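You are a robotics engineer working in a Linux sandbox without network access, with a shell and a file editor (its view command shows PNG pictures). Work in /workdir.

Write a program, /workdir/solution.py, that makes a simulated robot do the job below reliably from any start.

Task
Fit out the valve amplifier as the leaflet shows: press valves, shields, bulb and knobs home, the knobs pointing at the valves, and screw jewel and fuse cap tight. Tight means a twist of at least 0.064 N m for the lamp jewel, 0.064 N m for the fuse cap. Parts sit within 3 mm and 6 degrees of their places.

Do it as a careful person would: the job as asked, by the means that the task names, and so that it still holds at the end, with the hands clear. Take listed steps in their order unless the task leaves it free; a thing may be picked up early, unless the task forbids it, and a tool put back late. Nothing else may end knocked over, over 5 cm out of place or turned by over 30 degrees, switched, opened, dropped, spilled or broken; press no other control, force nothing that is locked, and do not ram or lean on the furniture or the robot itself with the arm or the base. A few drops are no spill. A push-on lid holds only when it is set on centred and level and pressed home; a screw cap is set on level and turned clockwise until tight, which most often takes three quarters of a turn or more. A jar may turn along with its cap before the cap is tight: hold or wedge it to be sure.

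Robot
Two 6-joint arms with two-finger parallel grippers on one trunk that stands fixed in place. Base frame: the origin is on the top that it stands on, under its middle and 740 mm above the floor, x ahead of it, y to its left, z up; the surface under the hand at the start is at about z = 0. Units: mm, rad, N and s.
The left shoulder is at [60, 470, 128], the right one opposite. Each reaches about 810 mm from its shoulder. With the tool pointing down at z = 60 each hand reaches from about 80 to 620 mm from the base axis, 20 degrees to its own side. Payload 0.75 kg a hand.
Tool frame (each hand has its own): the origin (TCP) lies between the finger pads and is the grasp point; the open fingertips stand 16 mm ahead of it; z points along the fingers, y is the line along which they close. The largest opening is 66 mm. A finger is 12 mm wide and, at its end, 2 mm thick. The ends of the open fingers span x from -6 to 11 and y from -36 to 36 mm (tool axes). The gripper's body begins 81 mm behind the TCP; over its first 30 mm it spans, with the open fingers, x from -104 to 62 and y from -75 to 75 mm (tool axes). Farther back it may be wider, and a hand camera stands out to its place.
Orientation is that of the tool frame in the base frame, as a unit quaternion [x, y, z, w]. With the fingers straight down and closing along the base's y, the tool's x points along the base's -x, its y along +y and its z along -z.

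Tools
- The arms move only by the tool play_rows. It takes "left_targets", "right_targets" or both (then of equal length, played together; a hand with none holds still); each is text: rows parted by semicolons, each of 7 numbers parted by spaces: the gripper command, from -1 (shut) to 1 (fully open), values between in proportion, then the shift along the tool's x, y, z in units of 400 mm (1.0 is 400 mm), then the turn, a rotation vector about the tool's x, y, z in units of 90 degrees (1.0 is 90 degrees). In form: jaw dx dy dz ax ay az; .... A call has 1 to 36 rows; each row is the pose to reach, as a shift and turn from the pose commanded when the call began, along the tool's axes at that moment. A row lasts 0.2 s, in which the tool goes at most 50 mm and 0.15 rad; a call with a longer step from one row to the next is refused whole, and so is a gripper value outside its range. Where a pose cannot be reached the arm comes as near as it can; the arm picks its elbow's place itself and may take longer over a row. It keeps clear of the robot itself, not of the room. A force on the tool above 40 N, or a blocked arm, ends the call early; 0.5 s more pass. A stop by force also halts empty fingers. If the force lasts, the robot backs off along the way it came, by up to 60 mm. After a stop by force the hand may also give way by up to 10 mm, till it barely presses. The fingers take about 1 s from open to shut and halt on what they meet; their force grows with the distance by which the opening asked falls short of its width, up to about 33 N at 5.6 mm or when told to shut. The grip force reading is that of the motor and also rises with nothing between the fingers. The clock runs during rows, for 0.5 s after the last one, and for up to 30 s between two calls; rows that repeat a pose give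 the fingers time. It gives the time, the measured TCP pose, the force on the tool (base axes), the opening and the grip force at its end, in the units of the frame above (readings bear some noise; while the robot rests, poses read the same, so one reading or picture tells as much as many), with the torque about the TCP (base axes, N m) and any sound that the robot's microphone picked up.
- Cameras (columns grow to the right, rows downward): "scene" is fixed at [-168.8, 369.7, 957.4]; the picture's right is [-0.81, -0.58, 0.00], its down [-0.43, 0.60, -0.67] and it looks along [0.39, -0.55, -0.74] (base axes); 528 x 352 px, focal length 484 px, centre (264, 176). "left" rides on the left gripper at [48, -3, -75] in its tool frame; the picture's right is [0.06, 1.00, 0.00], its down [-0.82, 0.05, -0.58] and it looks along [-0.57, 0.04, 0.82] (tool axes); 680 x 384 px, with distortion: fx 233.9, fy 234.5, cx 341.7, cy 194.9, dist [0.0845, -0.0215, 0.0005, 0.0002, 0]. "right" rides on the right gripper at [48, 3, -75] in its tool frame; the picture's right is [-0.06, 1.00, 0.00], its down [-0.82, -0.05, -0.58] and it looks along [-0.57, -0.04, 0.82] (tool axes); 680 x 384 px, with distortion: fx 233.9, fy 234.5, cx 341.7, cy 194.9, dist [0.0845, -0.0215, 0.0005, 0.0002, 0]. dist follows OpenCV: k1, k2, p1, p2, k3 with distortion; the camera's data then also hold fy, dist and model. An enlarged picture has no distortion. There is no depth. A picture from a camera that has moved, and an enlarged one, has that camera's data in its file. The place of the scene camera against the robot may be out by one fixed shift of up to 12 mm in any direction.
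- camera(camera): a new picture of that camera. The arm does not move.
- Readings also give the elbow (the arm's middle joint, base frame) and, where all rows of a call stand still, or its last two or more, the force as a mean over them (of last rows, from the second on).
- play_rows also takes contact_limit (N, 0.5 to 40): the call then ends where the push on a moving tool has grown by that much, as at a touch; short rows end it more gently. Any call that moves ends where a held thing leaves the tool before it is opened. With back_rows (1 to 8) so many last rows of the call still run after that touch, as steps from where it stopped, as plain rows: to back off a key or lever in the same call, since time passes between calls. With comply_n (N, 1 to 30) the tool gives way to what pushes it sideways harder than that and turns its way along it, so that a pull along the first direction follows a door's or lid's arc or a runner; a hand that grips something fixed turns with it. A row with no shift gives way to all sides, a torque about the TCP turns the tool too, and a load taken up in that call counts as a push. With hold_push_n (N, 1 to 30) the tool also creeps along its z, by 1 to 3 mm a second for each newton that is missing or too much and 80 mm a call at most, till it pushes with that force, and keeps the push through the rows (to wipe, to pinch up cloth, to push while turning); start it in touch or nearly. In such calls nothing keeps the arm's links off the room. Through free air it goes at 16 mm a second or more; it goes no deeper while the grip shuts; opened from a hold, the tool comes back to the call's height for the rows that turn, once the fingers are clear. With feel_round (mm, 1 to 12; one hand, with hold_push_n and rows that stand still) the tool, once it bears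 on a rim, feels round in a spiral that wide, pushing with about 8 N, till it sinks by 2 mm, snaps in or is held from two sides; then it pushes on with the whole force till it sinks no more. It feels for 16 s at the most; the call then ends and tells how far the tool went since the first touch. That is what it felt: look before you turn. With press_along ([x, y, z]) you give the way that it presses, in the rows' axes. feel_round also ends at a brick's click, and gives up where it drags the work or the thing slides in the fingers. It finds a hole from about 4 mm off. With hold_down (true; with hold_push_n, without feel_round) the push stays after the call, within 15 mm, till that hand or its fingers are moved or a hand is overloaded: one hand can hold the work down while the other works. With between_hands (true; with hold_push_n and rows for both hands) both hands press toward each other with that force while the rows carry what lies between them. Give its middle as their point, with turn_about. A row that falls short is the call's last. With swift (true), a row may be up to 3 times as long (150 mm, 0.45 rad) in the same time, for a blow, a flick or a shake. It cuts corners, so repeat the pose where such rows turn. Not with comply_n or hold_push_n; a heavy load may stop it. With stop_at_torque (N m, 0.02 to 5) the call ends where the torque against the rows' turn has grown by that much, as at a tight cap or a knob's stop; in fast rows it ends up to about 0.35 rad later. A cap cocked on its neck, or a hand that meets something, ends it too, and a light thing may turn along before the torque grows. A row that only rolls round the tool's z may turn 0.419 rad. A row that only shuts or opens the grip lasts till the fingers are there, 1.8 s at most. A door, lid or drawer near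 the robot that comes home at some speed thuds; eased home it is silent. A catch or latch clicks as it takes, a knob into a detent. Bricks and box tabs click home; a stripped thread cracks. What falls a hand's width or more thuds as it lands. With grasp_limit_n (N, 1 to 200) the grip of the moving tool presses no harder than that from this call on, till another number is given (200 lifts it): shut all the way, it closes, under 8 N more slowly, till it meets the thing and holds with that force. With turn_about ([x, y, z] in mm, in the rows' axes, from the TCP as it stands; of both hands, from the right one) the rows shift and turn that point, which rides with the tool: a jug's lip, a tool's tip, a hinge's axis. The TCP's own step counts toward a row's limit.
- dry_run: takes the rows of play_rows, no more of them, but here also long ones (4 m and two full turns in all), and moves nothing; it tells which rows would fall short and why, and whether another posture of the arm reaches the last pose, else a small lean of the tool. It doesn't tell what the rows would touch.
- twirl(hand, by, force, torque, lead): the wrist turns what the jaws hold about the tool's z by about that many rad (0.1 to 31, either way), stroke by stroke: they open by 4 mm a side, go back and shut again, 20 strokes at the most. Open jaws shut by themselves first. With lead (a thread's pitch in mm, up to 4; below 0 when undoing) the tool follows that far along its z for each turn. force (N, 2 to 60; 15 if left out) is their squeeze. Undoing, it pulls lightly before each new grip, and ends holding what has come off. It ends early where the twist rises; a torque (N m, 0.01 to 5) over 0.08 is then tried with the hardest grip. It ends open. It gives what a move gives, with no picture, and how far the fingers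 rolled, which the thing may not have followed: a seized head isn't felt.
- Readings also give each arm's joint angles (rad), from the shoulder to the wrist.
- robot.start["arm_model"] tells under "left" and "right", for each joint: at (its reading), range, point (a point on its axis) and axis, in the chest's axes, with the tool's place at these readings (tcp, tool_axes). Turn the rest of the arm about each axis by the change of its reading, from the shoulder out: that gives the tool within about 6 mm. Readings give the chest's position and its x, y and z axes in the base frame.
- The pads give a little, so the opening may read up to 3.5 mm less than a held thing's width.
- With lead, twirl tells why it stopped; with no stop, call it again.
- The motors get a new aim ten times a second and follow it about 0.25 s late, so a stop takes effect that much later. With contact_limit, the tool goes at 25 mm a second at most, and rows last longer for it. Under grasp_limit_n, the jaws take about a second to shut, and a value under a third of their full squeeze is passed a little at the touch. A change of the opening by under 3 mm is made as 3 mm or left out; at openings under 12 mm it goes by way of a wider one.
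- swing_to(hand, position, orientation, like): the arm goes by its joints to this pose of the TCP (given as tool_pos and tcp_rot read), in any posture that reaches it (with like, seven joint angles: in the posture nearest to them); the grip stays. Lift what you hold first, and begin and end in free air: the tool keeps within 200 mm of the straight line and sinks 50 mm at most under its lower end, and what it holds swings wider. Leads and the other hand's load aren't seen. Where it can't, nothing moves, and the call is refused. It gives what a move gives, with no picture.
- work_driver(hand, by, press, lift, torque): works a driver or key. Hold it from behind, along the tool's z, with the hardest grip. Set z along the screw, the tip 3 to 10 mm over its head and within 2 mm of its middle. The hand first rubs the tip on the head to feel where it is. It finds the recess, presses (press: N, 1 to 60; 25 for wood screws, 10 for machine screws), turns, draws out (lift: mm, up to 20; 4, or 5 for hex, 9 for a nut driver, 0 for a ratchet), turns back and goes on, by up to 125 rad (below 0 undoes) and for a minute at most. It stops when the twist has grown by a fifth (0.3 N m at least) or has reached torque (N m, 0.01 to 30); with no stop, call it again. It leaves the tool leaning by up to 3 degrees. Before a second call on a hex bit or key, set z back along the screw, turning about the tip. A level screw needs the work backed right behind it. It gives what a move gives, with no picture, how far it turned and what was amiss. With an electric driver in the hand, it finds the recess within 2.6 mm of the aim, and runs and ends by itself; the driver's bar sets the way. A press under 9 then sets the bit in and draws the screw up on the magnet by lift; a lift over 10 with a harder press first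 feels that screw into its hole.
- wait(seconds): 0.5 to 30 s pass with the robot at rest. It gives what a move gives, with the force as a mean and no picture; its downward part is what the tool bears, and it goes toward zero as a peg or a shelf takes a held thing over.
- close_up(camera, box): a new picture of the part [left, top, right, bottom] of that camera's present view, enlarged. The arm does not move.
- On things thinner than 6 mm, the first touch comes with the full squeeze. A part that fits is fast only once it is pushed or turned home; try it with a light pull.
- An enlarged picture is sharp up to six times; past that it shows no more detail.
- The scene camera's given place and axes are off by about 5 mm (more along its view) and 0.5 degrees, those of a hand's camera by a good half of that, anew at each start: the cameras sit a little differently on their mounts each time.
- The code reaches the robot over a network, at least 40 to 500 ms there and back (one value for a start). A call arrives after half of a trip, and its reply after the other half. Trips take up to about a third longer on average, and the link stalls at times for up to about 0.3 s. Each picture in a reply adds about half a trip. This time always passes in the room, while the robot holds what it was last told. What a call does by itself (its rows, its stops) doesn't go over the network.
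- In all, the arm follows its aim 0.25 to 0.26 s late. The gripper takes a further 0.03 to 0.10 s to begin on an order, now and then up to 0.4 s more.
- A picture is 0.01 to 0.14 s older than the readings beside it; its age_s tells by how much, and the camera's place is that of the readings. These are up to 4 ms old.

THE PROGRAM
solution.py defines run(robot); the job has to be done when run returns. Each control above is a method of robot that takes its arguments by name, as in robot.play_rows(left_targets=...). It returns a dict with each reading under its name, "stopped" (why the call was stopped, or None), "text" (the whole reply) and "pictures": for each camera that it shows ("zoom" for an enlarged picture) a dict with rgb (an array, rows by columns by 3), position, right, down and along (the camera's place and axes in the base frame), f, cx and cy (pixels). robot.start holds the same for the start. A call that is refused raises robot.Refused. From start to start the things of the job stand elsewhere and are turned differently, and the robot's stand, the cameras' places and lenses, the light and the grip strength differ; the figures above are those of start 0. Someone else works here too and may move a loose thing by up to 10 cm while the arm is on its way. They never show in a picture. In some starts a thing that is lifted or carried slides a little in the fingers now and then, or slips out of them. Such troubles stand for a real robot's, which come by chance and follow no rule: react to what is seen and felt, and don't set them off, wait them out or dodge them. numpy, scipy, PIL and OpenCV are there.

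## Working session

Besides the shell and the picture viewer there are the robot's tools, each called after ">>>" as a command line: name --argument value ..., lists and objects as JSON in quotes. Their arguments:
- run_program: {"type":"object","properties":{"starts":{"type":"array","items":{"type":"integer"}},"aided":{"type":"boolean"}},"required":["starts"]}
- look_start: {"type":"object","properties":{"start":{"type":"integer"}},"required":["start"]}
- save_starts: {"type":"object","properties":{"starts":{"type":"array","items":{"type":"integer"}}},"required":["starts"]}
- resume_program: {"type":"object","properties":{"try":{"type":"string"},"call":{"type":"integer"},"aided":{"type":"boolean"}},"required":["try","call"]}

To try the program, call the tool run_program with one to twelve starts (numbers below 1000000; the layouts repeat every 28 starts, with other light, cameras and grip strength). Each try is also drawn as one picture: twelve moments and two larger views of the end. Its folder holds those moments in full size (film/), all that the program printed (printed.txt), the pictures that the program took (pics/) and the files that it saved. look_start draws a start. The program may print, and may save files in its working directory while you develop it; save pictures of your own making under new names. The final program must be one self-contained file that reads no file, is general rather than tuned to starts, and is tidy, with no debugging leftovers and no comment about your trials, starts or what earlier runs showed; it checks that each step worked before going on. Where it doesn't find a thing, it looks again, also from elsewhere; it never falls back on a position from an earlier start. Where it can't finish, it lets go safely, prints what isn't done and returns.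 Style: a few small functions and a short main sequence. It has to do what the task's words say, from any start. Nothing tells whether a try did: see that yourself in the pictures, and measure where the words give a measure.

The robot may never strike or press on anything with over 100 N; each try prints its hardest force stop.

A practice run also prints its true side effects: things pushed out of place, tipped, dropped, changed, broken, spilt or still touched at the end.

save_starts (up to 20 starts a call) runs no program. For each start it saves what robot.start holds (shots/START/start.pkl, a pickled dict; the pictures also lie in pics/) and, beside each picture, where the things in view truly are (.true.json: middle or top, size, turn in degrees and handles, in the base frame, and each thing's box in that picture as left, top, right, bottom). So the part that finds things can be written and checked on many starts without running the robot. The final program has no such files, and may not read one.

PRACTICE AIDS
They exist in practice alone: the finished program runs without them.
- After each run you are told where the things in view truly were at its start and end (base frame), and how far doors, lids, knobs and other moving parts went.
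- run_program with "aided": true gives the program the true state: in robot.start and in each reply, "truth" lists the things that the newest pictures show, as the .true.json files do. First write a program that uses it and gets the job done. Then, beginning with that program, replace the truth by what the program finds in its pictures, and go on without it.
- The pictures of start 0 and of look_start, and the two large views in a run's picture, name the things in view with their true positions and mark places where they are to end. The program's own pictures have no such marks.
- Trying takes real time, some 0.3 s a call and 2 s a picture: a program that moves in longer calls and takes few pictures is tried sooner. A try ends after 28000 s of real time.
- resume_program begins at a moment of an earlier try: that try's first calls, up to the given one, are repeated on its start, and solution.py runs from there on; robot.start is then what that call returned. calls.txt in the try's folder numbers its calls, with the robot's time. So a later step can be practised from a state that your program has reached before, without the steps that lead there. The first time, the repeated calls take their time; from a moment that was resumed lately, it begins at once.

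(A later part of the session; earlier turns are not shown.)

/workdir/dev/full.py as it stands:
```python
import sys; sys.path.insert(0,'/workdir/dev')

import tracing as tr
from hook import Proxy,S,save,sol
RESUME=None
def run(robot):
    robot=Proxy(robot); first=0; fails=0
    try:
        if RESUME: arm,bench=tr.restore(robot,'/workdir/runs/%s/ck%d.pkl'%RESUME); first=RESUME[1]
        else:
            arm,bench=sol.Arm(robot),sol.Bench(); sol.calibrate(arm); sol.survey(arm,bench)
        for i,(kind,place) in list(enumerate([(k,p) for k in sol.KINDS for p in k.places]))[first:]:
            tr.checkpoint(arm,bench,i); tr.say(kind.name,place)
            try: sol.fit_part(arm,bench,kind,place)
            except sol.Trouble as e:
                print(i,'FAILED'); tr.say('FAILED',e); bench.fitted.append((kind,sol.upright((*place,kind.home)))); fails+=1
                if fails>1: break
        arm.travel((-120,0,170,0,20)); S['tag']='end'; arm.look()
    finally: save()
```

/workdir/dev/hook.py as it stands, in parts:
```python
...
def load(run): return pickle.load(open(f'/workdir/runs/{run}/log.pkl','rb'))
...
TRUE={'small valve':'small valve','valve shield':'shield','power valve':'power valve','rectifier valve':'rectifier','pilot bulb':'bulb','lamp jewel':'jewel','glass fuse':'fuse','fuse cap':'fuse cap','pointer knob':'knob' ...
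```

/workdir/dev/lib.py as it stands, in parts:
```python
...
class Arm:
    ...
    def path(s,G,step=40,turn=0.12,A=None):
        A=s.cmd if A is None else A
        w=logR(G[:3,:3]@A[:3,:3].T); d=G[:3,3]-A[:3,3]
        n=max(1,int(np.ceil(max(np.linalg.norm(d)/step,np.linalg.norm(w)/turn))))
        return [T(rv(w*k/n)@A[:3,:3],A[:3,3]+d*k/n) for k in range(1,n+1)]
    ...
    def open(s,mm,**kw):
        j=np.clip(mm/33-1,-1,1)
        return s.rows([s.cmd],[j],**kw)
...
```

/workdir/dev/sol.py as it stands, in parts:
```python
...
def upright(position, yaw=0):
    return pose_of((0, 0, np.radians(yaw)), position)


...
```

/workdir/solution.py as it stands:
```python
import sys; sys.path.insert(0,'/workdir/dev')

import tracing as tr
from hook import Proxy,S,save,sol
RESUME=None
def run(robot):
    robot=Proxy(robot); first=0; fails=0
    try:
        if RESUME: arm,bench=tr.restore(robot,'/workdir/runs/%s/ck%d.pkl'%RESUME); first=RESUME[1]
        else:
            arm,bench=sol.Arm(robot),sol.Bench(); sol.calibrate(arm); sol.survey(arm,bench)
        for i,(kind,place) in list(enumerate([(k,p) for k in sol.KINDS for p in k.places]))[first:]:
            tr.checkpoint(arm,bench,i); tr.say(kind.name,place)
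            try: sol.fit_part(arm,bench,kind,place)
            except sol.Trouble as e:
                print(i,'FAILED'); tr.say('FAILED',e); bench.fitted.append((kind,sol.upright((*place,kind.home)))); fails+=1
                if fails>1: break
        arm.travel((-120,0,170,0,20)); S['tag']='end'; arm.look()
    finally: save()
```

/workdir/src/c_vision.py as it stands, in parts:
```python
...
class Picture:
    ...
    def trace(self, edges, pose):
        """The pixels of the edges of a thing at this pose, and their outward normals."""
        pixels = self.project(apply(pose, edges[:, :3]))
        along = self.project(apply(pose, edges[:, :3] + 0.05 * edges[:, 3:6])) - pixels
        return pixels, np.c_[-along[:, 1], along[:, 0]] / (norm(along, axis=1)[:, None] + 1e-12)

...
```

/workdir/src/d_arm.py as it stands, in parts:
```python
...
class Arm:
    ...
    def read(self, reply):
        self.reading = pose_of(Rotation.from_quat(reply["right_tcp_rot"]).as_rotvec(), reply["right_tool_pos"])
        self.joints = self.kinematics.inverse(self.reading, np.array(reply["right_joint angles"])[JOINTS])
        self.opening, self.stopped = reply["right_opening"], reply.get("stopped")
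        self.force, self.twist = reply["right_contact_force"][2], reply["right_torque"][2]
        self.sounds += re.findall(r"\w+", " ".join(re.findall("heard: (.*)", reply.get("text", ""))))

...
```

```bash
cd /workdir && cat dev/final.py dev/summ.py; ls runs/032_start39; grep -n -i "heard" runs/032_start39/trace.txt | cut -c1-120 | head -60
```

```text
"""last true pose of each place's part in aided runs"""
from hook import *
import glob
from numpy.linalg import norm
order=[(k,p) for k in sol.KINDS for p in k.places]
Z={'small valve':82,'shield':83,'power valve':94.3,'rectifier':102,'bulb':63.5,'jewel':73,'fuse':66,'fuse cap':77,'knob':61}
for d in sorted(sum([glob.glob('/workdir/runs/'+a+'*') for a in sys.argv[1:]],[])):
    L=load(os.path.basename(d)); out=[]
    for i,(k,p) in enumerate(order):
        c=np.array([378+p[0]+3*k.pointed,-210+p[1],Z[k.name]]); last=None
        for r in L:
            for t in r['truth'] or []:
                if TRUE.get(t['name'])==k.name and norm(t['centre']-c)<9: last=t
        if last is None: out.append(f'{i}:?'); continue
        e=last['centre']-c
        if norm(e)>1.6 or last['tilt']>2 or (k.pointed and abs(last['yaw']+90)>2): out.append(f"{i}:{norm(e[:2]):.1f}/{e[2]:.0f}/{last['tilt']}"+(f"/{last['yaw']+90:.0f}" if k.pointed else ''))
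    print(os.path.basename(d),' '.join(out))
import sys,re,glob
for d in sorted(sum([glob.glob('/workdir/runs/'+a+'*') for a in sys.argv[1:]],[])):
    T=open(d+'/trace.txt').read(); out=[]
    for blk in re.split(r'^== ',T,flags=re.M)[1:]:
        i=blk.split()[0]; o=''
        for m in re.findall(r'TRUE (\S+),(\S+),(\S+)/(\d+)',blk):
            x,y,z,t=map(float,m)
            if abs(x)>1.7 or abs(y)>1.5 or abs(z)>2.2 or t>2: o+=' e%s,%s,%s/%s'%m
        P=re.findall(r'press z (\S+).*push (\d+) F \[\s*\S+\s+\S+\s+(\S+)\]',blk); sc=re.findall(r'screw z.*push 2.*T (\S+)',blk)
        if 'MISS' in blk: o+=' miss%d'%blk.count('MISS')
        if '  TOP' in blk: o+=' top%d'%blk.count('  TOP')
        if P and max(int(p[2]) for p in P)>29: o+=f" F{max(int(p[2]) for p in P)}"
        if sc: o+=f" s{len(sc)} T{sc[-1]}"
        st=[s for s in re.findall(r'STOP \d+ (.*)',blk)]
        if st: o+=' STOP%d'%len(st)
        o+=''.join(' ['+h[:32]+']' for h in re.findall(r'TROUBLE [^:]*: it (.*)',blk))
        if 'FAILED' in blk: o+=' FAILED'
        o+=''.join(' '+h for h in re.findall(r'heard: (.*)',blk) if h!='snap')
        if o: out.append(i+':'+o)
    print(d.split('/')[-1],'t',re.findall(r'^== \d+ call \d+ t (\d+)',T,flags=re.M)[-1:],' | '.join(out))
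calls.txt
ck0.pkl
ck1.pkl
ck10.pkl
ck11.pkl
ck12.pkl
ck13.pkl
ck14.pkl
ck15.pkl
ck16.pkl
ck17.pkl
ck2.pkl
ck3.pkl
ck4.pkl
ck5.pkl
ck6.pkl
ck7.pkl
ck8.pkl
ck9.pkl
film
film.png
log.pkl
pics
printed.txt
solution.py
trace.txt
41:    61 heard: snap
78:    93 heard: snap
117:    127 heard: snap
166:    171 heard: snap
211:    211 heard: snap
260:    255 heard: snap
330:    308 heard: snap
371:    344 heard: snap
414:    382 heard: snap
454:    417 heard: snap
669:    650 heard: snap
724:    698 heard: snap
765:    733 heard: snap
805:    767 heard: snap
845:    801 heard: snap
```

View /workdir/runs/032_start39/film.png

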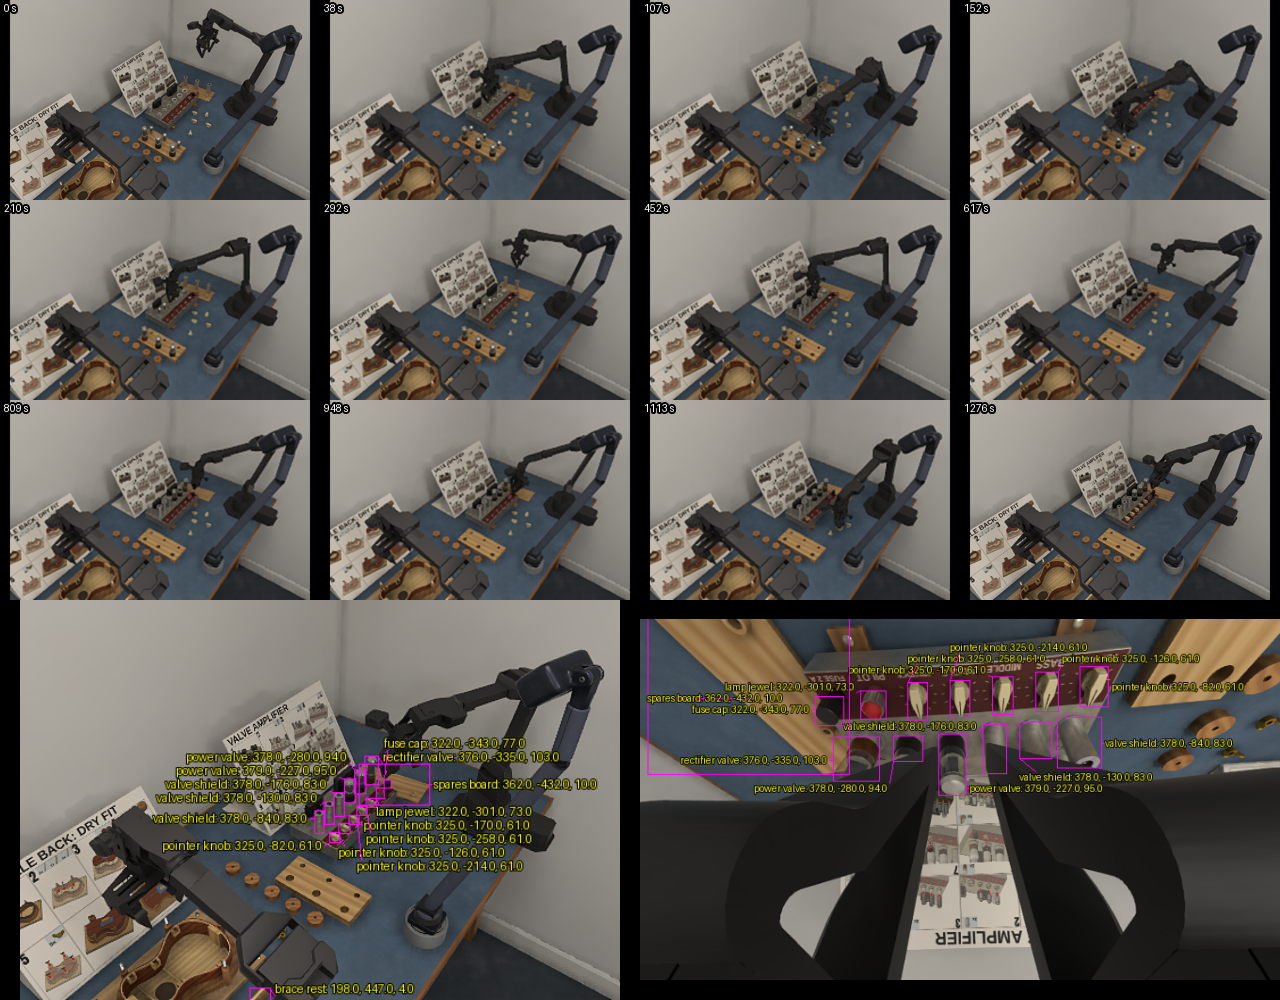

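```bash
cd /workdir && ls view | head -50; sed -n '/^== 8/,/^== 9/p' runs/032_start39/trace.txt | cut -c1-150; sed -n '/^== 7/,/^== 8/p' runs/032_start66/trace.txt | cut -c1-150
```

```text
a.png
b.png
c.png
d.png
e.png
f0.png
f1.png
f2.png
m_right_0.png
m_right_1.png
m_scene_0.png
m_scene_1.png
o16.png
o18.png
o29.png
o8.png
== 8 call 347 t 514
rectifier (0, -124)
    348 take z 132.1 yaw 50 err 3.0 1.1 8.1 0.0 0.9 push 0 F [ 0  1 -2] T -0.05 o 36.4
    349 take z 130.7 yaw 62 err -0.9 1.2 6.7 0.4 0.3 push 0 F [-3 -5 -1] T -0.03 o 36.4
  pic39 take like 0.75 crisp 0.97 at [-27.  286.9 -45.5] head 0 tilt 0.0
  pic39 take like 0.75 crisp 0.97 at [-27.  286.9 -45.5] head 0 tilt 0.0
    352 take z 130.1 yaw 60 err -5.4 -7.3 6.1 0.3 0.3 push 0 F [-5 -8 -3] T 0.01 o 48.3
    353 take z 89.3 yaw 60 err -0.6 1.7 11.8 0.3 0.5 push 0 F [ 7 11  2] T 0.02 o 48.3
    354 take z 72.3 yaw 60 err -1.2 1.1 6.8 0.4 0.5 push 0 F [ 6 13  1] T 0.01 o 48.3
  pic40 take like 0.54 crisp 0.87 at [-27.  285.7 -45.5] head 0 tilt 0.0
  pic40 take like 0.54 crisp 0.87 at [-27.  285.7 -45.5] head 0 tilt 0.0
    356 take z 63.7 yaw 61 err 0.2 0.9 3.2 0.5 0.6 push 0 F [ 6 12  2] T -0.04 o 48.3
    357 take z 27.9 yaw 60 err 0.8 -1.3 -3.6 0.5 0.6 push 0 F [1 1 1] T 0.01 o 48.3
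    358 take z 11.5 yaw 61 err 1.1 -0.1 -3.1 0.5 0.6 push 0 F [0 1 2] T -0.01 o 48.3
    grip 0 err [ 0.4 -0.6 -5.7] o 34.3
    360 take z 28.6 yaw 60 err 1.7 1.9 4.0 0.4 0.7 push 0 F [ 0  1 -4] T 0.02 o 35.7
    361 take z 53.3 yaw 60 err 1.7 1.2 3.8 0.2 0.8 push 0 F [ 1  1 -4] T -0.02 o 34.3
  took, opening 34.3 held [21.3  0.  63. ] grasp [-27. 286.  15.  60.  20.] yaw 30 head 0
    362 hover z 132.8 yaw 60 err -18.1 -31.7 8.8 0.1 0.8 push 0 F [4 8 3] T -0.03 o 34.3
    363 hover z 130.5 yaw 31 err 1.0 2.9 6.5 0.5 0.5 push 0 F [4 1 2] T -0.02 o 33.2
    364 hover z 55.2 yaw 30 err 1.3 3.4 4.8 0.5 0.5 push 0 F [1 1 2] T 0.01 o 33.2
    365 hover z 39.2 yaw 31 err 1.3 1.7 3.8 0.6 0.5 push 0 F [0 1 1] T 0.01 o 33.2
  seat [-0.  0.  0. 30. 20.] tip [21.3  0.  63. ] opening 33.2 TRUE -1.7,0.6,5.3/2
    367 lead z 30.0 yaw 31 err 0.2 1.1 1.6 0.7 0.5 push 0 F [0 1 2] T 0.01 o 33.2
    368 lead z 24.2 yaw 31 err -0.3 0.1 0.8 0.9 0.5 push 0 F [0 2 2] T 0.02 o 33.2
    369 lead z 19.2 yaw 30 err 1.7 -1.2 0.8 0.4 0.6 push 0 F [1 0 2] T 0.04 o 33.2
    370 lead z 16.8 yaw 30 err 0.8 -1.2 -0.1 0.4 0.5 push 0 F [1 0 2] T 0.05 o 33.2
    371 lead z 15.5 yaw 30 err -0.0 -1.6 0.1 0.3 0.5 push 0 F [1 0 2] T 0.05 o 33.2
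    372 lead z 13.8 yaw 30 err 0.6 -1.1 -0.1 0.3 0.6 push 0 F [1 0 2] T 0.03 o 33.2
    373 lead z 12.4 yaw 30 err 0.0 -1.0 -0.0 0.3 0.5 push 0 F [0 0 2] T 0.01 o 33.2
    374 lead z 10.9 yaw 30 err 0.1 -0.9 -0.0 0.4 0.5 push 0 F [1 0 2] T 0.02 o 33.2
    375 lead z 9.3 yaw 30 err -0.2 -1.0 -0.1 0.4 0.5 push 0 F [1 1 2] T 0.06 o 33.2
    376 lead z 8.5 yaw 30 err -0.0 -1.0 0.6 0.4 0.5 push 0 F [0 0 2] T 0.02 o 33.2
  led in
    377 press z 5.9 yaw 30 err -0.6 -0.6 1.0 0.4 0.7 push 0 F [-2 -1  4] T 0.03 o 33.2
    378 press z 5.0 yaw 30 err 0.1 0.1 3.1 0.5 0.9 push 0 F [-1 -1  6] T 0.01 o 33.2
    379 press z 1.0 yaw 30 err 0.3 -0.1 -0.9 0.4 0.6 push 7 F [2 1 9] T -0.02 o 33.2
    380 press z -0.3 yaw 31 err 0.6 0.1 0.7 0.6 0.7 push 10 F [ 0  0 15] T 0.04 o 33.2
    381 press z -1.0 yaw 30 err 0.6 -0.0 1.2 0.5 0.7 push 16 F [ 0  0 20] T 0.03 o 33.2
    382 heard: snap
    382 press z -4.8 yaw 30 err -0.0 -0.3 -1.8 0.5 0.6 push 21 F [ 2  1 21] T 0.07 o 32.9
    383 letgo z -5.0 yaw 31 err -0.1 -0.2 -2.0 0.6 0.5 push 0 F [2 1 0] T 0.00 o 32.9
    385 letgo z 113.7 yaw 30 err -0.1 -0.7 1.5 0.2 0.7 push 0 F [-1  0 -2] T 0.01 o 44.1
== 9 call 385 t 565
== 7 call 297 t 431
power valve (0, -70)
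    298 take z 132.0 yaw 40 err 2.8 1.0 8.0 -0.4 1.0 push 0 F [ 0  0 -4] T -0.02 o 36.5
    299 take z 131.7 yaw 69 err 1.3 1.1 7.7 0.2 0.6 push 0 F [-2 -5 -1] T 0.00 o 36.5
  pic34 take like 0.78 crisp 0.96 at [-115.1  276.6  -45.5] head 0 tilt 0.0
  pic34 take like 0.78 crisp 0.96 at [-115.1  276.6  -45.5] head 0 tilt 0.0
    302 take z 132.4 yaw 70 err -0.7 0.7 8.4 0.1 0.7 push 0 F [ -3 -10  -5] T 0.02 o 40.6
    303 take z 75.8 yaw 71 err 0.4 3.0 13.3 0.5 0.8 push 0 F [ 5 12  2] T -0.02 o 40.6
    304 take z 51.8 yaw 71 err 1.1 -0.5 1.3 0.6 0.6 push 0 F [ 5 10  0] T -0.04 o 40.6
  pic35 take like 0.54 crisp 0.82 at [-115.5  276.4  -45.4] head 0 tilt 0.0
  pic35 take like 0.54 crisp 0.82 at [-115.5  276.4  -45.4] head 0 tilt 0.0
    306 take z 50.9 yaw 70 err 1.7 -0.0 5.3 0.3 0.9 push 0 F [ 4 10  3] T 0.01 o 40.6
    307 take z 15.3 yaw 70 err 1.7 1.5 -3.2 0.3 0.5 push 0 F [2 2 2] T 0.02 o 40.6
    308 take z 1.0 yaw 70 err 0.2 -0.5 -1.6 0.4 0.4 push 0 F [1 2 2] T 0.03 o 40.6
    grip 0 err [-0.  -0.6 -2. ] o 27.6
    310 take z 16.5 yaw 70 err -1.1 0.2 4.0 0.2 0.9 push 0 F [ 1  0 -5] T 0.00 o 27.6
    311 take z 40.5 yaw 70 err -1.0 -0.1 3.0 0.1 0.9 push 0 F [ 1  0 -3] T 0.01 o 27.6
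  took, opening 27.6 held [10.8  0.  57.4] grasp [-116.  276.    3.   70.   10.] yaw 50 head 0
    312 hover z 137.8 yaw 70 err -9.5 -23.5 13.8 0.3 1.4 push 0 F [ 0 -2 -2] T 0.01 o 27.6
    313 hover z 130.7 yaw 50 err 3.0 2.1 6.7 0.2 0.8 push 0 F [4 2 2] T -0.03 o 27.6
    314 hover z 57.7 yaw 50 err 1.8 3.2 7.3 0.3 0.6 push 0 F [0 0 2] T 0.06 o 27.6
    315 hover z 37.9 yaw 50 err 0.8 1.5 2.5 0.4 0.6 push 0 F [0 0 2] T 0.01 o 27.6
  seat [-0.   0.   0.  50.  10.4] tip [10.8  0.  57.4] opening 27.6 TRUE -0.5,-0.1,-4.2/1
    317 lead z 30.0 yaw 50 err -0.1 0.4 1.6 0.5 0.6 push 0 F [1 1 1] T 0.05 o 27.6
    318 lead z 24.0 yaw 51 err -0.4 0.4 0.6 0.6 0.6 push 0 F [0 0 2] T 0.00 o 27.6
    319 lead z 18.9 yaw 51 err 0.7 0.7 0.5 0.6 0.7 push 0 F [0 1 1] T 0.00 o 27.6
    320 lead z 17.0 yaw 51 err 0.5 -0.9 0.1 0.5 0.6 push 0 F [1 1 2] T 0.04 o 27.6
    321 lead z 15.5 yaw 51 err 0.5 -0.9 0.1 0.5 0.7 push 0 F [1 1 2] T 0.00 o 27.6
    322 lead z 15.0 yaw 50 err 0.5 -0.7 1.1 0.4 0.9 push 0 F [0 0 3] T 0.02 o 27.6
    323 lead z 14.0 yaw 50 err 0.4 -0.8 1.6 0.4 0.9 push 0 F [-1  0  5] T 0.03 o 27.6
    324 lead z 13.3 yaw 50 err 0.4 -0.4 2.4 0.4 1.0 push 0 F [-2 -1  8] T 0.05 o 27.6
    325 lead z 12.8 yaw 50 err 0.4 -0.4 3.4 0.4 1.0 push 0 F [-2  0  9] T 0.08 o 27.6
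    326 lead z 10.5 yaw 50 err 0.6 -0.4 2.6 0.3 1.0 push 0 F [-1  0  6] T 0.03 o 27.6
    327 lead z 10.0 yaw 50 err 0.5 -0.5 3.6 0.3 1.0 push 0 F [-3 -2 10] T 0.00 o 27.6
    328 lead z 9.4 yaw 50 err 0.6 -0.5 4.5 0.3 1.0 push 0 F [-3 -2 12] T 0.05 o 27.6
    329 lead z 9.0 yaw 50 err 1.1 0.1 5.6 0.3 1.2 push 0 F [-4 -2 13] T 0.07 o 27.6
  led in
    330 heard: snap
    330 press z 3.9 yaw 50 err 1.1 0.1 0.5 0.2 1.0 push 15 F [ 2  2 20] T 0.01 o 27.6
    331 letgo z 4.0 yaw 50 err 1.1 0.2 0.6 0.2 1.0 push 0 F [-2  0  5] T -0.03 o 27.6
    333 letgo z 108.7 yaw 50 err -0.7 -2.9 1.3 0.2 0.8 push 0 F [ 0  2 -4] T -0.01 o 36.5
== 8 call 333 t 478
```

```bash
cd /workdir && cp solution.py dev/full.py && cp -r src old/src_032 && cp dev/sol.py solution.py && python -c "import solution" && python dev/summ.py 028 | cut -c1-400; python dev/final.py 028
```

```text
028_start28 t ['1201'] 8: e0.1,-0.1,2.6/1 | 10: s9 T-0.05 STOP2 | 12: s10 T-0.10 STOP2 | 14: e-0.7,0.6,0.7/3 | 15: e-0.2,44.0,-30.7/0 | 17: [is askew in the fingers]
028_start30 t ['1088'] 1: e2.2,-0.2,0.9/1 | 2: e2.0,-0.2,0.9/1 | 4: e0.9,-0.3,-2.7/1 | 6: e2.7,-0.6,1.0/1 | 8: e1.8,-0.1,0.9/1 | 10: s9 T-0.12 STOP2 | 12: s10 T0.00 STOP2 | 13: miss4 | 14: e-0.1,43.6,-30.3/0 miss4 | 16: miss2 | 17: e-0.9,0.0,-1.7/4
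028_start31 t ['1598'] 0: e0.6,0.7,2.4/1 | 1: e1.9,0.3,2.6/1 | 10: s9 T-0.15 STOP2 | 12: e2.3,0.1,-0.2/1 s10 T-0.12 STOP2 | 14: [is askew in the fingers] [is askew in the fingers] | 15: e-0.0,44.0,-30.9/0 [is askew in the fingers] | 16: [is askew in the fingers] [is askew in the fingers] | 17: [is askew in the fingers] [is askew in the fingers]
028_start32 t ['397'] 0: [is not where it was seen] [is not where it was seen] [is not where it was seen] [is not where it was seen] [is not where it was seen] FAILED | 1: [is not where it was seen] [is not where it was seen] [is not where it was seen] [is not where it was seen] [is not where it was seen] FAILED
028_start33 t ['1315'] 8: e1.9,-0.3,1.8/1 | 10: s9 T-0.03 STOP2 | 12: s10 T-0.07 STOP2 | 13: e-2.0,0.3,1.2/0 miss11 [does not go into its place] | 14: [is askew in the fingers] | 15: e-0.9,44.5,-30.3/0 [is not where it was seen] | 17: miss2
028_start34 t ['1138'] 1: e-0.8,-0.3,2.9/1 | 10: s9 T-0.16 STOP2 | 12: e-1.9,-0.5,0.7/0 s10 T-0.05 STOP2 | 16: e-0.4,44.2,-32.4/0 | 17: miss8
028_start36 t ['572'] 1: e0.4,0.2,3.8/1 miss1 top4 F31 [does not snap home] [does not snap home] [was not found] [was not found] [was not found] FAILED | 2: [was not found] [was not found] [was not found] [was not found] [was not found] FAILED
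028_start37 t ['1097'] 9: miss2 | 10: s9 T-0.14 STOP2 | 12: s10 T-0.14 STOP2 | 13: miss2 | 16: e-1.4,44.6,-30.9/0
028_start38 t ['1322'] 5: e-0.0,-0.1,-2.7/1 | 8: e-1.3,0.2,5.1/1 | 10: s9 T-0.15 STOP2 | 12: s10 T-0.10 STOP2 | 13: e-1.0,0.5,-0.8/3 | 14: e-1.6,44.6,-31.5/0 | 15: e-1.1,0.4,-0.4/3 | 16: [is askew in the fingers] [is askew in the fingers] | 17: e-0.6,-0.1,-0.7/3 [is askew in the fingers]
028_start39 t ['1248'] 0: e-0.9,-0.1,3.7/2 | 1: e-1.2,0.5,2.5/1 | 2: e-1.7,0.6,3.5/1 [was not found] | 4: e0.2,1.6,0.5/1 | 6: e1.2,0.6,2.8/2 | 7: e-1.1,1.1,4.3/1 | 10: s9 T-0.12 STOP2 | 12: s10 T-0.15 STOP2 | 13: e-1.5,-0.0,-0.1/3 | 14: e-1.7,-0.2,2.9/1 | 15: [is askew in the fingers] | 16: e0.9,-0.2,0.3/5 | 17: e2.2,-4.3,1.4/0 miss10 top2 F37 [is askew in the fingers] [does not snap home] [is not
028_start40 t ['1151'] 4: e1.9,-0.1,0.2/1 | 9: miss2 | 10: s9 T-0.11 STOP2 | 12: s10 T-0.17 STOP2 | 13: e-39.8,-83.1,-84.0/0 | 16: miss2 STOP2 [is askew in the fingers] | 17: [is askew in the fingers]
028_start41 t ['1564'] 6: e2.0,-0.2,1.2/1 | 9: STOP2 [is not rightly between the finge] [is not rightly between the finge] [is not rightly between the finge] [is not rightly between the finge] [is not rightly between the finge] FAILED | 10: s9 T-0.14 STOP2 | 12: s10 T-0.11 STOP2 | 15: e-0.6,43.4,-31.4/0 miss4 | 16: miss4 | 17: [is askew in the fingers]
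028_start28 8:1.4/1/2
028_start30 
028_start31 
028_start32 0:? 1:? 2:? 3:? 4:? 5:? 6:? 7:? 8:? 9:? 10:? 11:? 12:? 13:? 14:? 15:? 16:? 17:?
028_start33 
028_start34 8:2.2/1/3
028_start36 1:? 2:? 3:? 4:? 5:? 6:? 7:? 8:? 9:? 10:? 11:? 12:? 13:? 14:? 15:? 16:? 17:?
028_start37 8:2.2/1/3
028_start38 
028_start39 8:1.4/1/2 17:1.0/0/0/28
028_start40 
028_start41 9:?
```

>>> run_program --starts '[84,86]'

```text
start 84: the program ran to its end; ended at 1289 s after 789 calls; force stops 0; side effects: none; picture: runs/033_start84/film.png
truly, at the start (base frame, mm): glass fuse middle [365.0, -450.0, 24.0], turned -72.0 degrees; small valve middle [212.0, -6.0, 43.0], turned -86.0 degrees; valve shield middle [277.0, -536.0, 40.0], turned -72.0 degrees; small valve middle [297.0, 0.0, 43.0], turned -86.0 degrees; valve shield middle [353.0, -511.0, 40.0], turned -72.0 degrees; small valve middle [382.0, 6.0, 43.0], turned -86.0 degrees; valve shield middle [429.0, -486.0, 40.0], turned -72.0 degrees; power valve middle [209.0, 47.0, 49.0], turned -86.0 degrees; power valve middle [293.0, 54.0, 49.0], turned -86.0 degrees; rectifier valve middle [378.0, 60.0, 57.0], turned -86.0 degrees; pilot bulb middle [250.0, -487.0, 21.0], turned -72.0 degrees; lamp jewel middle [308.0, -469.0, 20.0], turned -72.0 degrees; fuse cap middle [422.0, -432.0, 17.0], turned -72.0 degrees; pointer knob middle [165.0, -122.0, 8.0], turned -55.0 degrees; pointer knob middle [278.0, -182.0, 8.0], turned -154.0 degrees; pointer knob middle [183.0, -200.0, 8.0], turned -115.0 degrees
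truly, at the end (base frame, mm): valve shield middle [378.0, -176.0, 83.0], turned -3.0 degrees; small valve middle [378.0, -130.0, 82.0], turned -118.0 degrees; valve shield middle [378.0, -84.0, 83.0], turned -6.0 degrees; small valve middle [378.0, -175.0, 83.0], turned -148.0 degrees; valve shield middle [378.0, -130.0, 83.0], turned -22.0 degrees; power valve middle [378.0, -229.0, 94.0], turned -115.0 degrees; power valve middle [378.0, -280.0, 94.0], turned -105.0 degrees; rectifier valve middle [377.0, -335.0, 102.0], turned -116.0 degrees; lamp jewel middle [322.0, -301.0, 73.0], turned -41.0 degrees; fuse cap middle [322.0, -343.0, 77.0], turned -49.0 degrees; pointer knob middle [325.0, -126.0, 61.0], turned -90.0 degrees; pointer knob middle [325.0, -258.0, 61.0], turned -90.0 degrees; pointer knob middle [325.0, -214.0, 61.0], turned -90.0 degrees; pointer knob middle [325.0, -82.0, 61.0], turned -89.0 degrees; pointer knob middle [325.0, -170.0, 61.0], turned -90.0 degrees; valve block middle [296.0, 28.0, 10.0], turned -86.0 degrees

start 86: the program ran to its end; ended at 1186 s after 789 calls; force stops 0; side effects: none; picture: runs/033_start86/film.png
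truly, at the start (base frame, mm): glass fuse middle [377.0, -426.0, 24.0], turned -96.0 degrees; small valve middle [196.0, -8.0, 43.0], turned -91.0 degrees; valve shield middle [262.0, -468.0, 40.0], turned -96.0 degrees; small valve middle [281.0, -10.0, 43.0], turned -91.0 degrees; valve shield middle [341.0, -476.0, 40.0], turned -96.0 degrees; small valve middle [366.0, -11.0, 43.0], turned -91.0 degrees; valve shield middle [421.0, -485.0, 40.0], turned -96.0 degrees; power valve middle [197.0, 46.0, 49.0], turned -91.0 degrees; power valve middle [282.0, 44.0, 49.0], turned -91.0 degrees; rectifier valve middle [367.0, 43.0, 57.0], turned -91.0 degrees; pilot bulb middle [258.0, -413.0, 21.0], turned -96.0 degrees; lamp jewel middle [317.0, -419.0, 20.0], turned -96.0 degrees; fuse cap middle [437.0, -432.0, 17.0], turned -96.0 degrees; pointer knob middle [277.0, -189.0, 8.0], turned -97.0 degrees; pointer knob middle [227.0, -103.0, 8.0], turned -153.0 degrees; pointer knob middle [274.0, -233.0, 8.0], turned -79.0 degrees
truly, at the end (base frame, mm): valve shield middle [378.0, -84.0, 83.0], turned -43.0 degrees; small valve middle [378.0, -130.0, 82.0], turned -112.0 degrees; valve shield middle [378.0, -130.0, 83.0], turned -43.0 degrees; valve shield middle [378.0, -176.0, 83.0], turned -43.0 degrees; power valve middle [378.0, -228.0, 94.0], turned -121.0 degrees; power valve middle [378.0, -280.0, 94.0], turned -111.0 degrees; rectifier valve middle [379.0, -334.0, 102.0], turned -121.0 degrees; lamp jewel middle [322.0, -301.0, 73.0], turned -76.0 degrees; fuse cap middle [322.0, -343.0, 77.0], turned -73.0 degrees; pointer knob middle [325.0, -258.0, 61.0], turned -90.0 degrees; pointer knob middle [325.0, -170.0, 61.0], turned -90.0 degrees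; pointer knob middle [325.0, -214.0, 61.0], turned -89.0 degrees; pointer knob middle [325.0, -82.0, 61.0], turned -90.0 degrees; pointer knob middle [325.0, -126.0, 61.0], turned -90.0 degrees; ukulele leaflet middle [617.0, 440.0, 133.0], turned -90.0 degrees; valve block middle [282.0, 18.0, 10.0], turned -91.0 degrees
```

```bash
cd /workdir && cat > dev/t_big.py <<'E'
from hook import *
import glob,re
from numpy.linalg import norm
order=[(k,p) for k in sol.KINDS for p in k.places]
Z={'small valve':82,'shield':83,'power valve':94.3,'rectifier':102,'bulb':63.5,'jewel':73,'fuse':66,'fuse cap':77,'knob':61}
idx=[int(x) for x in sys.argv[1].split(',')]
for d in sorted(sum([glob.glob('/workdir/runs/'+a+'*') for a in sys.argv[2:]],[])):
    L=load(os.path.basename(d)); T=open(d+'/trace.txt').read()
    for blk in re.split(r'^== ',T,flags=re.M)[1:]:
        i=int(blk.split()[0])
        if i not in idx: continue
        k,p=order[i]; c=np.array([378+p[0]+3*k.pointed,-210+p[1],Z[k.name]]); last=None
        for r in L:
            for t in r['truth'] or []:
                if TRUE.get(t['name'])==k.name and norm(t['centre']-c)<9: last=t
        if last is None: continue
        g=re.findall(r'grip 0 err \[(.*)\] o (\S+)',blk); tk=re.findall(r'took, opening (\S+) held \[(.*?)\] grasp \[(.*?)\] yaw (\S+)',blk)
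        tr=re.findall(r'opening (\S+) TRUE (\S+)',blk); pr=re.findall(r'press z (\S+) yaw \S+ err (\S+) (\S+) \S+ \S+ (\S+) push (\d+) F \[(.*?)\] T \S+ o (\S+)',blk)
        if not tk or not tr or not pr: continue
        yaw=float(tk[-1][3]); e=sol.upright((0,0,0),yaw)[:3,:3].T@(last['centre']-c)
        print(d[-11:],i,'pitch',tk[-1][2].split()[-1],'yaw',tk[-1][3],'dip',g[-1][0].split()[-1] if g else '-','o',tk[-1][0],tr[0][0],'TRUE',tr[0][1],'| snap z',pr[-1][0],'e',pr[-1][1],pr[-1][2],'F',pr[-1][5],'o',pr[-1][6],'| final',e.round(1),last['tilt'])
E
python dev/t_big.py 8 028 032
```

```text
028_start28 8 pitch 20. yaw 30 dip - o 34.7 34.7 TRUE 0.1,-0.1,2.6/1 | snap z -2.7 e -2.1 -0.5 F  2  1 23 o 34.7 | final [-1.4 -0.4  1. ] 2
028_start30 8 pitch 20. yaw 30 dip - o 35.0 35.0 TRUE 1.8,-0.1,0.9/1 | snap z -0.4 e -1.1 -0.6 F  2  2 25 o 35.0 | final [0. 0. 0.] 0
028_start31 8 pitch 30. yaw 30 dip - o 35.0 35.0 TRUE 0.9,0.4,1.3/2 | snap z -0.9 e -0.3 -1.3 F  2  1 23 o 34.8 | final [-0.5 -0.9  0. ] 1
028_start33 8 pitch 20. yaw 30 dip - o 33.0 33.0 TRUE 1.9,-0.3,1.8/1 | snap z -2.5 e -0.3 -0.5 F  1  1 26 o 33.0 | final [0. 0. 0.] 0
028_start34 8 pitch 30. yaw 30 dip - o 35.1 35.1 TRUE -1.3,-0.3,0.9/1 | snap z -0.7 e -1.1 -1.1 F  0 -1 24 o 35.1 | final [-2.2  0.1  1. ] 3
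028_start37 8 pitch 20. yaw 30 dip - o 35.1 35.1 TRUE 0.4,-0.1,-0.1/1 | snap z -0.1 e -2.1 -1.3 F  1  2 26 o 35.1 | final [-2.2  0.1  1. ] 3
028_start38 8 pitch 20. yaw 30 dip - o 33.1 33.1 TRUE -1.3,0.2,5.1/1 | snap z -5.4 e -0.3 -0.0 F  2  2 23 o 32.9 | final [0. 0. 0.] 1
028_start39 8 pitch 20. yaw 30 dip - o 35.3 35.3 TRUE -1.7,0.6,1.7/1 | snap z -1.1 e -0.6 -1.0 F  3  1 14 o 35.3 | final [-1.4 -0.4  1. ] 2
028_start40 8 pitch 30. yaw 30 dip - o 35.1 35.1 TRUE -0.7,0.1,1.2/1 | snap z -0.3 e -0.5 -0.6 F  3  1 21 o 35.1 | final [-1.4 -0.4  0. ] 1
028_start41 8 pitch 30. yaw 30 dip - o 35.3 35.3 TRUE 0.3,0.7,0.9/0 | snap z -1.0 e -0.1 -1.2 F  1  1 24 o 35.3 | final [-0.5 -0.9  0. ] 1
032_start31 8 pitch 30. yaw 30 dip -3.5 o 35.2 35.2 TRUE 1.9,0.7,0.9/1 | snap z -0.3 e 0.1 0.2 F -5 -1 31 o 35.2 | final [ 0.9 -0.5  0. ] 1
032_start32 8 pitch 10. yaw 40 dip -5.5 o 34.2 34.2 TRUE 0.8,0.6,0.5/1 | snap z -0.3 e -0.4 -0.2 F  1  1 26 o 34.2 | final [-0.6 -0.8  0. ] 1
032_start33 8 pitch 30. yaw 30 dip -4.4 o 35.2 35.2 TRUE 1.3,0.8,-0.7/0 | snap z 0.2 e -0.1 -0.4 F -4 -2 26 o 35.2 | final [1.4 0.4 0. ] 1
032_start36 8 pitch 30. yaw 30 dip -3.4 o 35.1 35.1 TRUE -1.3,0.1,-0.4/1 | snap z -0.4 e 1.1 -0.6 F  2  2 20 o 35.1 | final [-0.5 -0.9  0. ] 1
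032_start39 8 pitch 20. yaw 30 dip -5.7 o 34.3 33.2 TRUE -1.7,0.6,5.3/2 | snap z -4.8 e -0.0 -0.3 F  2  1 21 o 32.9 | final [-2.2  0.1  1. ] 2
032_start40 8 pitch 30. yaw 30 dip -1.9 o 35.1 35.1 TRUE -1.0,0.7,0.3/1 | snap z 0.6 e 1.5 -0.6 F  1  1 30 o 35.1 | final [0. 0. 0.] 1
032_start41 8 pitch 30. yaw 30 dip -1.3 o 35.3 35.3 TRUE 1.6,-0.1,-0.1/1 | snap z 0.6 e 1.1 -0.1 F  1  1 20 o 35.3 | final [ 0.9 -0.5  0. ] 1
032_start57 8 pitch 30. yaw 30 dip -2.1 o 35.1 35.1 TRUE -0.5,0.1,0.1/1 | snap z -0.2 e -0.4 0.1 F  1  2 24 o 35.1 | final [-0.5 -0.9  0. ] 1
032_start60 8 pitch 10. yaw 40 dip -9.5 o 33.1 33.1 TRUE 1.2,-0.1,0.4/1 | snap z -0.8 e 0.6 0.8 F  0  0 22 o 33.1 | final [ 0.8 -0.6  0. ] 1
032_start63 8 pitch 30. yaw 30 dip -1.8 o 35.3 35.3 TRUE -1.4,0.3,0.3/1 | snap z 0.2 e -0.3 -0.3 F  1  1 25 o 35.3 | final [-0.5 -0.9  0. ] 1
032_start66 8 pitch 20. yaw 30 dip -5.9 o 34.5 34.5 TRUE 0.1,0.2,-0.0/2 | snap z -0.3 e 0.5 0.2 F  2  0 20 o 34.5 | final [0. 0. 0.] 0
032_start72 8 pitch 10. yaw 40 dip -3.7 o 34.6 34.6 TRUE -1.0,0.6,0.6/0 | snap z -0.4 e 0.6 0.0 F  3  1 23 o 34.6 | final [0. 0. 0.] 0
```

```bash
cd /workdir && python dev/t_big.py 6,7 028 032 | cut -c1-170
```

```text
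028_start28 6 pitch 0. yaw 40 dip - o 27.6 27.6 TRUE 0.2,-0.3,-1.4/1 | snap z 0.9 e 0.4 0.7 F  1  2 26 o 27.6 | final [ 0.8 -0.6 -0.3] 1
028_start28 7 pitch 10. yaw 50 dip - o 27.6 27.6 TRUE 0.2,0.1,1.3/1 | snap z -2.1 e -0.5 0.2 F  1  0 24 o 27.6 | final [ 0.   0.  -0.3] 0
028_start30 6 pitch 0. yaw 40 dip - o 27.4 27.4 TRUE 2.7,-0.6,1.0/1 | snap z -0.9 e 0.6 -0.1 F -2 -1 23 o 27.4 | final [1.4 0.1 0.7] 2
028_start30 7 pitch 10. yaw 50 dip - o 27.4 27.4 TRUE 1.6,-0.4,0.2/1 | snap z -0.4 e 0.0 0.4 F  4  2 15 o 27.4 | final [ 0.   0.  -0.3] 0
028_start31 6 pitch 10. yaw 40 dip - o 27.6 27.6 TRUE 0.7,0.5,2.1/2 | snap z -1.8 e 0.4 0.1 F  2  2 16 o 27.6 | final [ 0.   0.  -0.3] 1
028_start31 7 pitch 20. yaw 40 dip - o 27.6 27.6 TRUE -0.2,0.5,0.4/1 | snap z -0.5 e -0.1 0.6 F  4  2 22 o 27.6 | final [ 0.   0.  -0.3] 0
028_start33 6 pitch 0. yaw 40 dip - o 27.5 27.5 TRUE 0.7,-0.1,1.4/1 | snap z -1.9 e -0.0 -0.1 F  2  2 28 o 27.5 | final [ 0.   0.  -0.3] 0
028_start33 7 pitch 10. yaw 50 dip - o 27.5 27.5 TRUE 0.4,0.3,0.8/1 | snap z -1.1 e 0.8 0.2 F  2  1 25 o 27.5 | final [ 0.   0.  -0.3] 1
028_start34 6 pitch 10. yaw 40 dip - o 27.6 27.6 TRUE -1.4,-0.3,0.7/1 | snap z -0.6 e 0.1 -0.3 F  3  2 22 o 27.6 | final [-0.8  0.6  0.7] 1
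028_start34 7 pitch 20. yaw 40 dip - o 27.6 27.6 TRUE -0.9,0.2,-0.0/1 | snap z -0.4 e 0.9 0.1 F  3  2 26 o 27.6 | final [ 0.   0.  -0.3] 0
028_start37 6 pitch 0. yaw 40 dip - o 27.6 27.6 TRUE 0.8,0.1,-0.7/1 | snap z 0.4 e 0.1 -0.4 F  0  0 24 o 27.6 | final [ 0.   0.  -0.3] 0
028_start37 7 pitch 10. yaw 50 dip - o 27.6 27.6 TRUE 0.3,-0.2,-2.0/0 | snap z 1.3 e 0.3 -0.4 F  1  2 21 o 27.6 | final [ 0.   0.  -0.3] 0
028_start38 6 pitch 10. yaw 40 dip - o 27.5 27.5 TRUE -1.3,0.4,0.2/1 | snap z -0.3 e 0.5 0.4 F  2  3 26 o 27.5 | final [ 0.   0.  -0.3] 1
028_start38 7 pitch 10. yaw 50 dip - o 27.5 27.5 TRUE -1.4,0.0,0.5/1 | snap z -0.6 e 0.6 -0.4 F  6  3 17 o 27.5 | final [-1.4  0.1  0.7] 2
028_start39 6 pitch 0. yaw 40 dip - o 27.6 27.6 TRUE 1.2,0.6,2.8/2 | snap z -2.9 e 0.3 -0.4 F  0  1 22 o 27.6 | final [ 0.8 -0.6  0.7] 2
028_start39 7 pitch 10. yaw 50 dip - o 27.6 27.6 TRUE -1.1,1.1,4.3/1 | snap z -5.1 e 0.8 0.3 F  1  1 23 o 27.6 | final [-0.1 -1.4  0.7] 2
028_start40 6 pitch 10. yaw 40 dip - o 27.4 27.4 TRUE -0.0,0.1,-0.4/1 | snap z 0.5 e 0.2 0.4 F  2  1 25 o 27.4 | final [ 0.   0.  -0.3] 1
028_start40 7 pitch 10. yaw 50 dip - o 27.4 27.4 TRUE -0.1,0.3,1.2/1 | snap z -1.2 e -0.1 0.2 F  1  2 20 o 27.4 | final [ 0.   0.  -0.3] 0
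028_start41 6 pitch 10. yaw 40 dip - o 27.4 27.4 TRUE 2.0,-0.2,1.2/1 | snap z -1.1 e -0.0 -0.4 F -1 -1 28 o 27.4 | final [ 0.8 -0.6  0.7] 1
028_start41 7 pitch 20. yaw 40 dip - o 27.4 27.4 TRUE 1.5,0.3,-0.1/0 | snap z 0.0 e 0.5 0.4 F  4  2 16 o 27.4 | final [ 0.8 -0.6 -0.3] 1
032_start31 6 pitch 10. yaw 40 dip -1.5 o 27.6 27.6 TRUE 0.1,-0.1,0.5/1 | snap z -1.2 e -0.1 0.6 F  1  2 26 o 27.6 | final [ 0.   0.  -0.3] 0
032_start31 7 pitch 20. yaw 40 dip 0.1 o 27.6 27.6 TRUE -0.1,0.2,0.9/1 | snap z -1.1 e 0.3 0.6 F  1  2 23 o 27.6 | final [ 0.   0.  -0.3] 0
032_start32 6 pitch 0. yaw 40 dip -4.2 o 27.5 27.5 TRUE 1.1,0.2,0.2/1 | snap z -0.7 e -0.0 0.2 F  0  1 22 o 27.5 | final [ 0.   0.  -0.3] 1
032_start32 7 pitch 0. yaw 60 dip -2. o 27.5 27.5 TRUE 0.6,-0.3,0.8/1 | snap z -0.1 e 0.2 -0.4 F  3  2 14 o 27.5 | final [-0.9 -0.5  0.7] 2
032_start33 6 pitch 0. yaw 40 dip -2.4 o 27.5 27.5 TRUE 0.1,0.5,-0.6/1 | snap z -0.1 e 0.6 -0.2 F  1  1 20 o 27.5 | final [ 0.   0.  -0.3] 1
032_start33 7 pitch 10. yaw 50 dip -1.9 o 27.5 27.5 TRUE -0.1,0.5,-0.8/1 | snap z 0.2 e 0.6 -0.1 F  3  3 24 o 27.5 | final [ 0.   0.  -0.3] 1
032_start36 6 pitch 10. yaw 40 dip -2.2 o 27.7 27.7 TRUE -1.9,0.0,-0.1/1 | snap z 0.3 e 1.5 0.2 F  0  1 21 o 27.7 | final [-1.4 -0.1  0.7] 1
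032_start36 7 pitch 20. yaw 40 dip -2.1 o 27.7 27.7 TRUE -1.9,0.7,-0.8/1 | snap z 0.5 e 0.5 -0.0 F  2  2 15 o 27.7 | final [-1.4 -0.1  0.7] 2
032_start39 6 pitch 0. yaw 40 dip 0.3 o 27.6 27.6 TRUE 1.6,1.2,2.1/2 | snap z -2.0 e 0.5 0.2 F  0  1 19 o 27.6 | final [1.4 0.1 0.7] 2
032_start39 7 pitch 10. yaw 50 dip -1.9 o 27.6 27.6 TRUE -1.9,0.4,0.9/1 | snap z -1.2 e 0.9 0.1 F  1  1 20 o 27.3 | final [ 0.   0.  -0.3] 1
032_start40 6 pitch 10. yaw 40 dip -1.4 o 27.4 27.8 TRUE 0.4,0.1,-0.9/1 | snap z 0.9 e 0.9 0.0 F  2  0 20 o 27.8 | final [ 0.8 -0.6 -0.3] 1
032_start40 7 pitch 20. yaw 40 dip 0.3 o 27.4 27.4 TRUE -0.3,0.9,-0.1/1 | snap z 0.9 e 0.4 -0.1 F  1  2 18 o 27.4 | final [ 0.   0.  -0.3] 0
032_start41 6 pitch 10. yaw 40 dip -2.4 o 27.4 27.4 TRUE 1.2,-0.1,-1.2/1 | snap z 0.5 e 0.4 0.2 F  0  0 25 o 27.4 | final [ 0.8 -0.6 -0.3] 1
032_start41 7 pitch 20. yaw 40 dip -2. o 27.4 27.4 TRUE 2.0,-0.1,-0.5/1 | snap z 0.3 e -0.2 -0.2 F  2  1 21 o 27.4 | final [ 0.   0.  -0.3] 0
032_start57 6 pitch 0. yaw 40 dip -1.5 o 27.4 27.4 TRUE -0.2,0.6,-1.1/1 | snap z 0.4 e 0.4 0.4 F  1  1 20 o 27.4 | final [ 0.   0.  -0.3] 1
032_start57 7 pitch 10. yaw 50 dip -6.3 o 27.4 27.4 TRUE -0.6,-0.1,-0.4/1 | snap z 0.3 e 0.2 0.7 F  4  1 24 o 27.4 | final [ 0.   0.  -0.3] 1
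032_start60 6 pitch 0. yaw 40 dip -2.7 o 27.5 27.5 TRUE 1.5,-0.1,0.5/1 | snap z -0.8 e -0.1 0.2 F  2  2 24 o 27.5 | final [ 0.   0.  -0.3] 1
032_start60 7 pitch 0. yaw 60 dip -1.3 o 27.5 27.5 TRUE 1.3,0.4,0.9/1 | snap z -1.2 e 0.2 -0.1 F  2  0 24 o 27.5 | final [ 0.   0.  -0.3] 1
032_start63 6 pitch 0. yaw 40 dip -5.4 o 27.7 27.7 TRUE -0.8,0.2,1.0/2 | snap z -0.8 e 0.4 0.5 F  2  3 20 o 27.7 | final [ 0.   0.  -0.3] 1
032_start63 7 pitch 10. yaw 50 dip -5.9 o 27.4 27.4 TRUE -0.2,0.3,0.3/1 | snap z -0.3 e -0.5 0.5 F  3  3 22 o 27.4 | final [ 0.   0.  -0.3] 1
032_start66 6 pitch 10. yaw 40 dip -4.6 o 27.6 27.6 TRUE -0.1,0.1,-0.3/1 | snap z -0.5 e 1.0 -0.2 F  2  2 22 o 27.6 | final [ 0.   0.  -0.3] 0
032_start66 7 pitch 10. yaw 50 dip -2. o 27.6 27.6 TRUE -0.5,-0.1,-4.2/1 | snap z 3.9 e 1.1 0.1 F  2  2 20 o 27.6 | final [-0.8 -0.6  0.7] 1
032_start72 6 pitch 0. yaw 40 dip -0.1 o 27.6 27.6 TRUE -1.1,0.2,-0.8/0 | snap z 0.5 e 1.0 0.2 F  2  1 29 o 27.6 | final [ 0.   0.  -0.3] 0
032_start72 7 pitch 0. yaw 60 dip -1.5 o 27.4 27.4 TRUE -1.3,-0.1,-0.7/0 | snap z -0.0 e 1.1 0.8 F  0  1 26 o 27.4 | final [ 0.   0.  -0.3] 1
```

```bash
cd /workdir && cp solution.py old/solution_033.py && cp dev/full.py solution.py
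```

```text
(no output)
```

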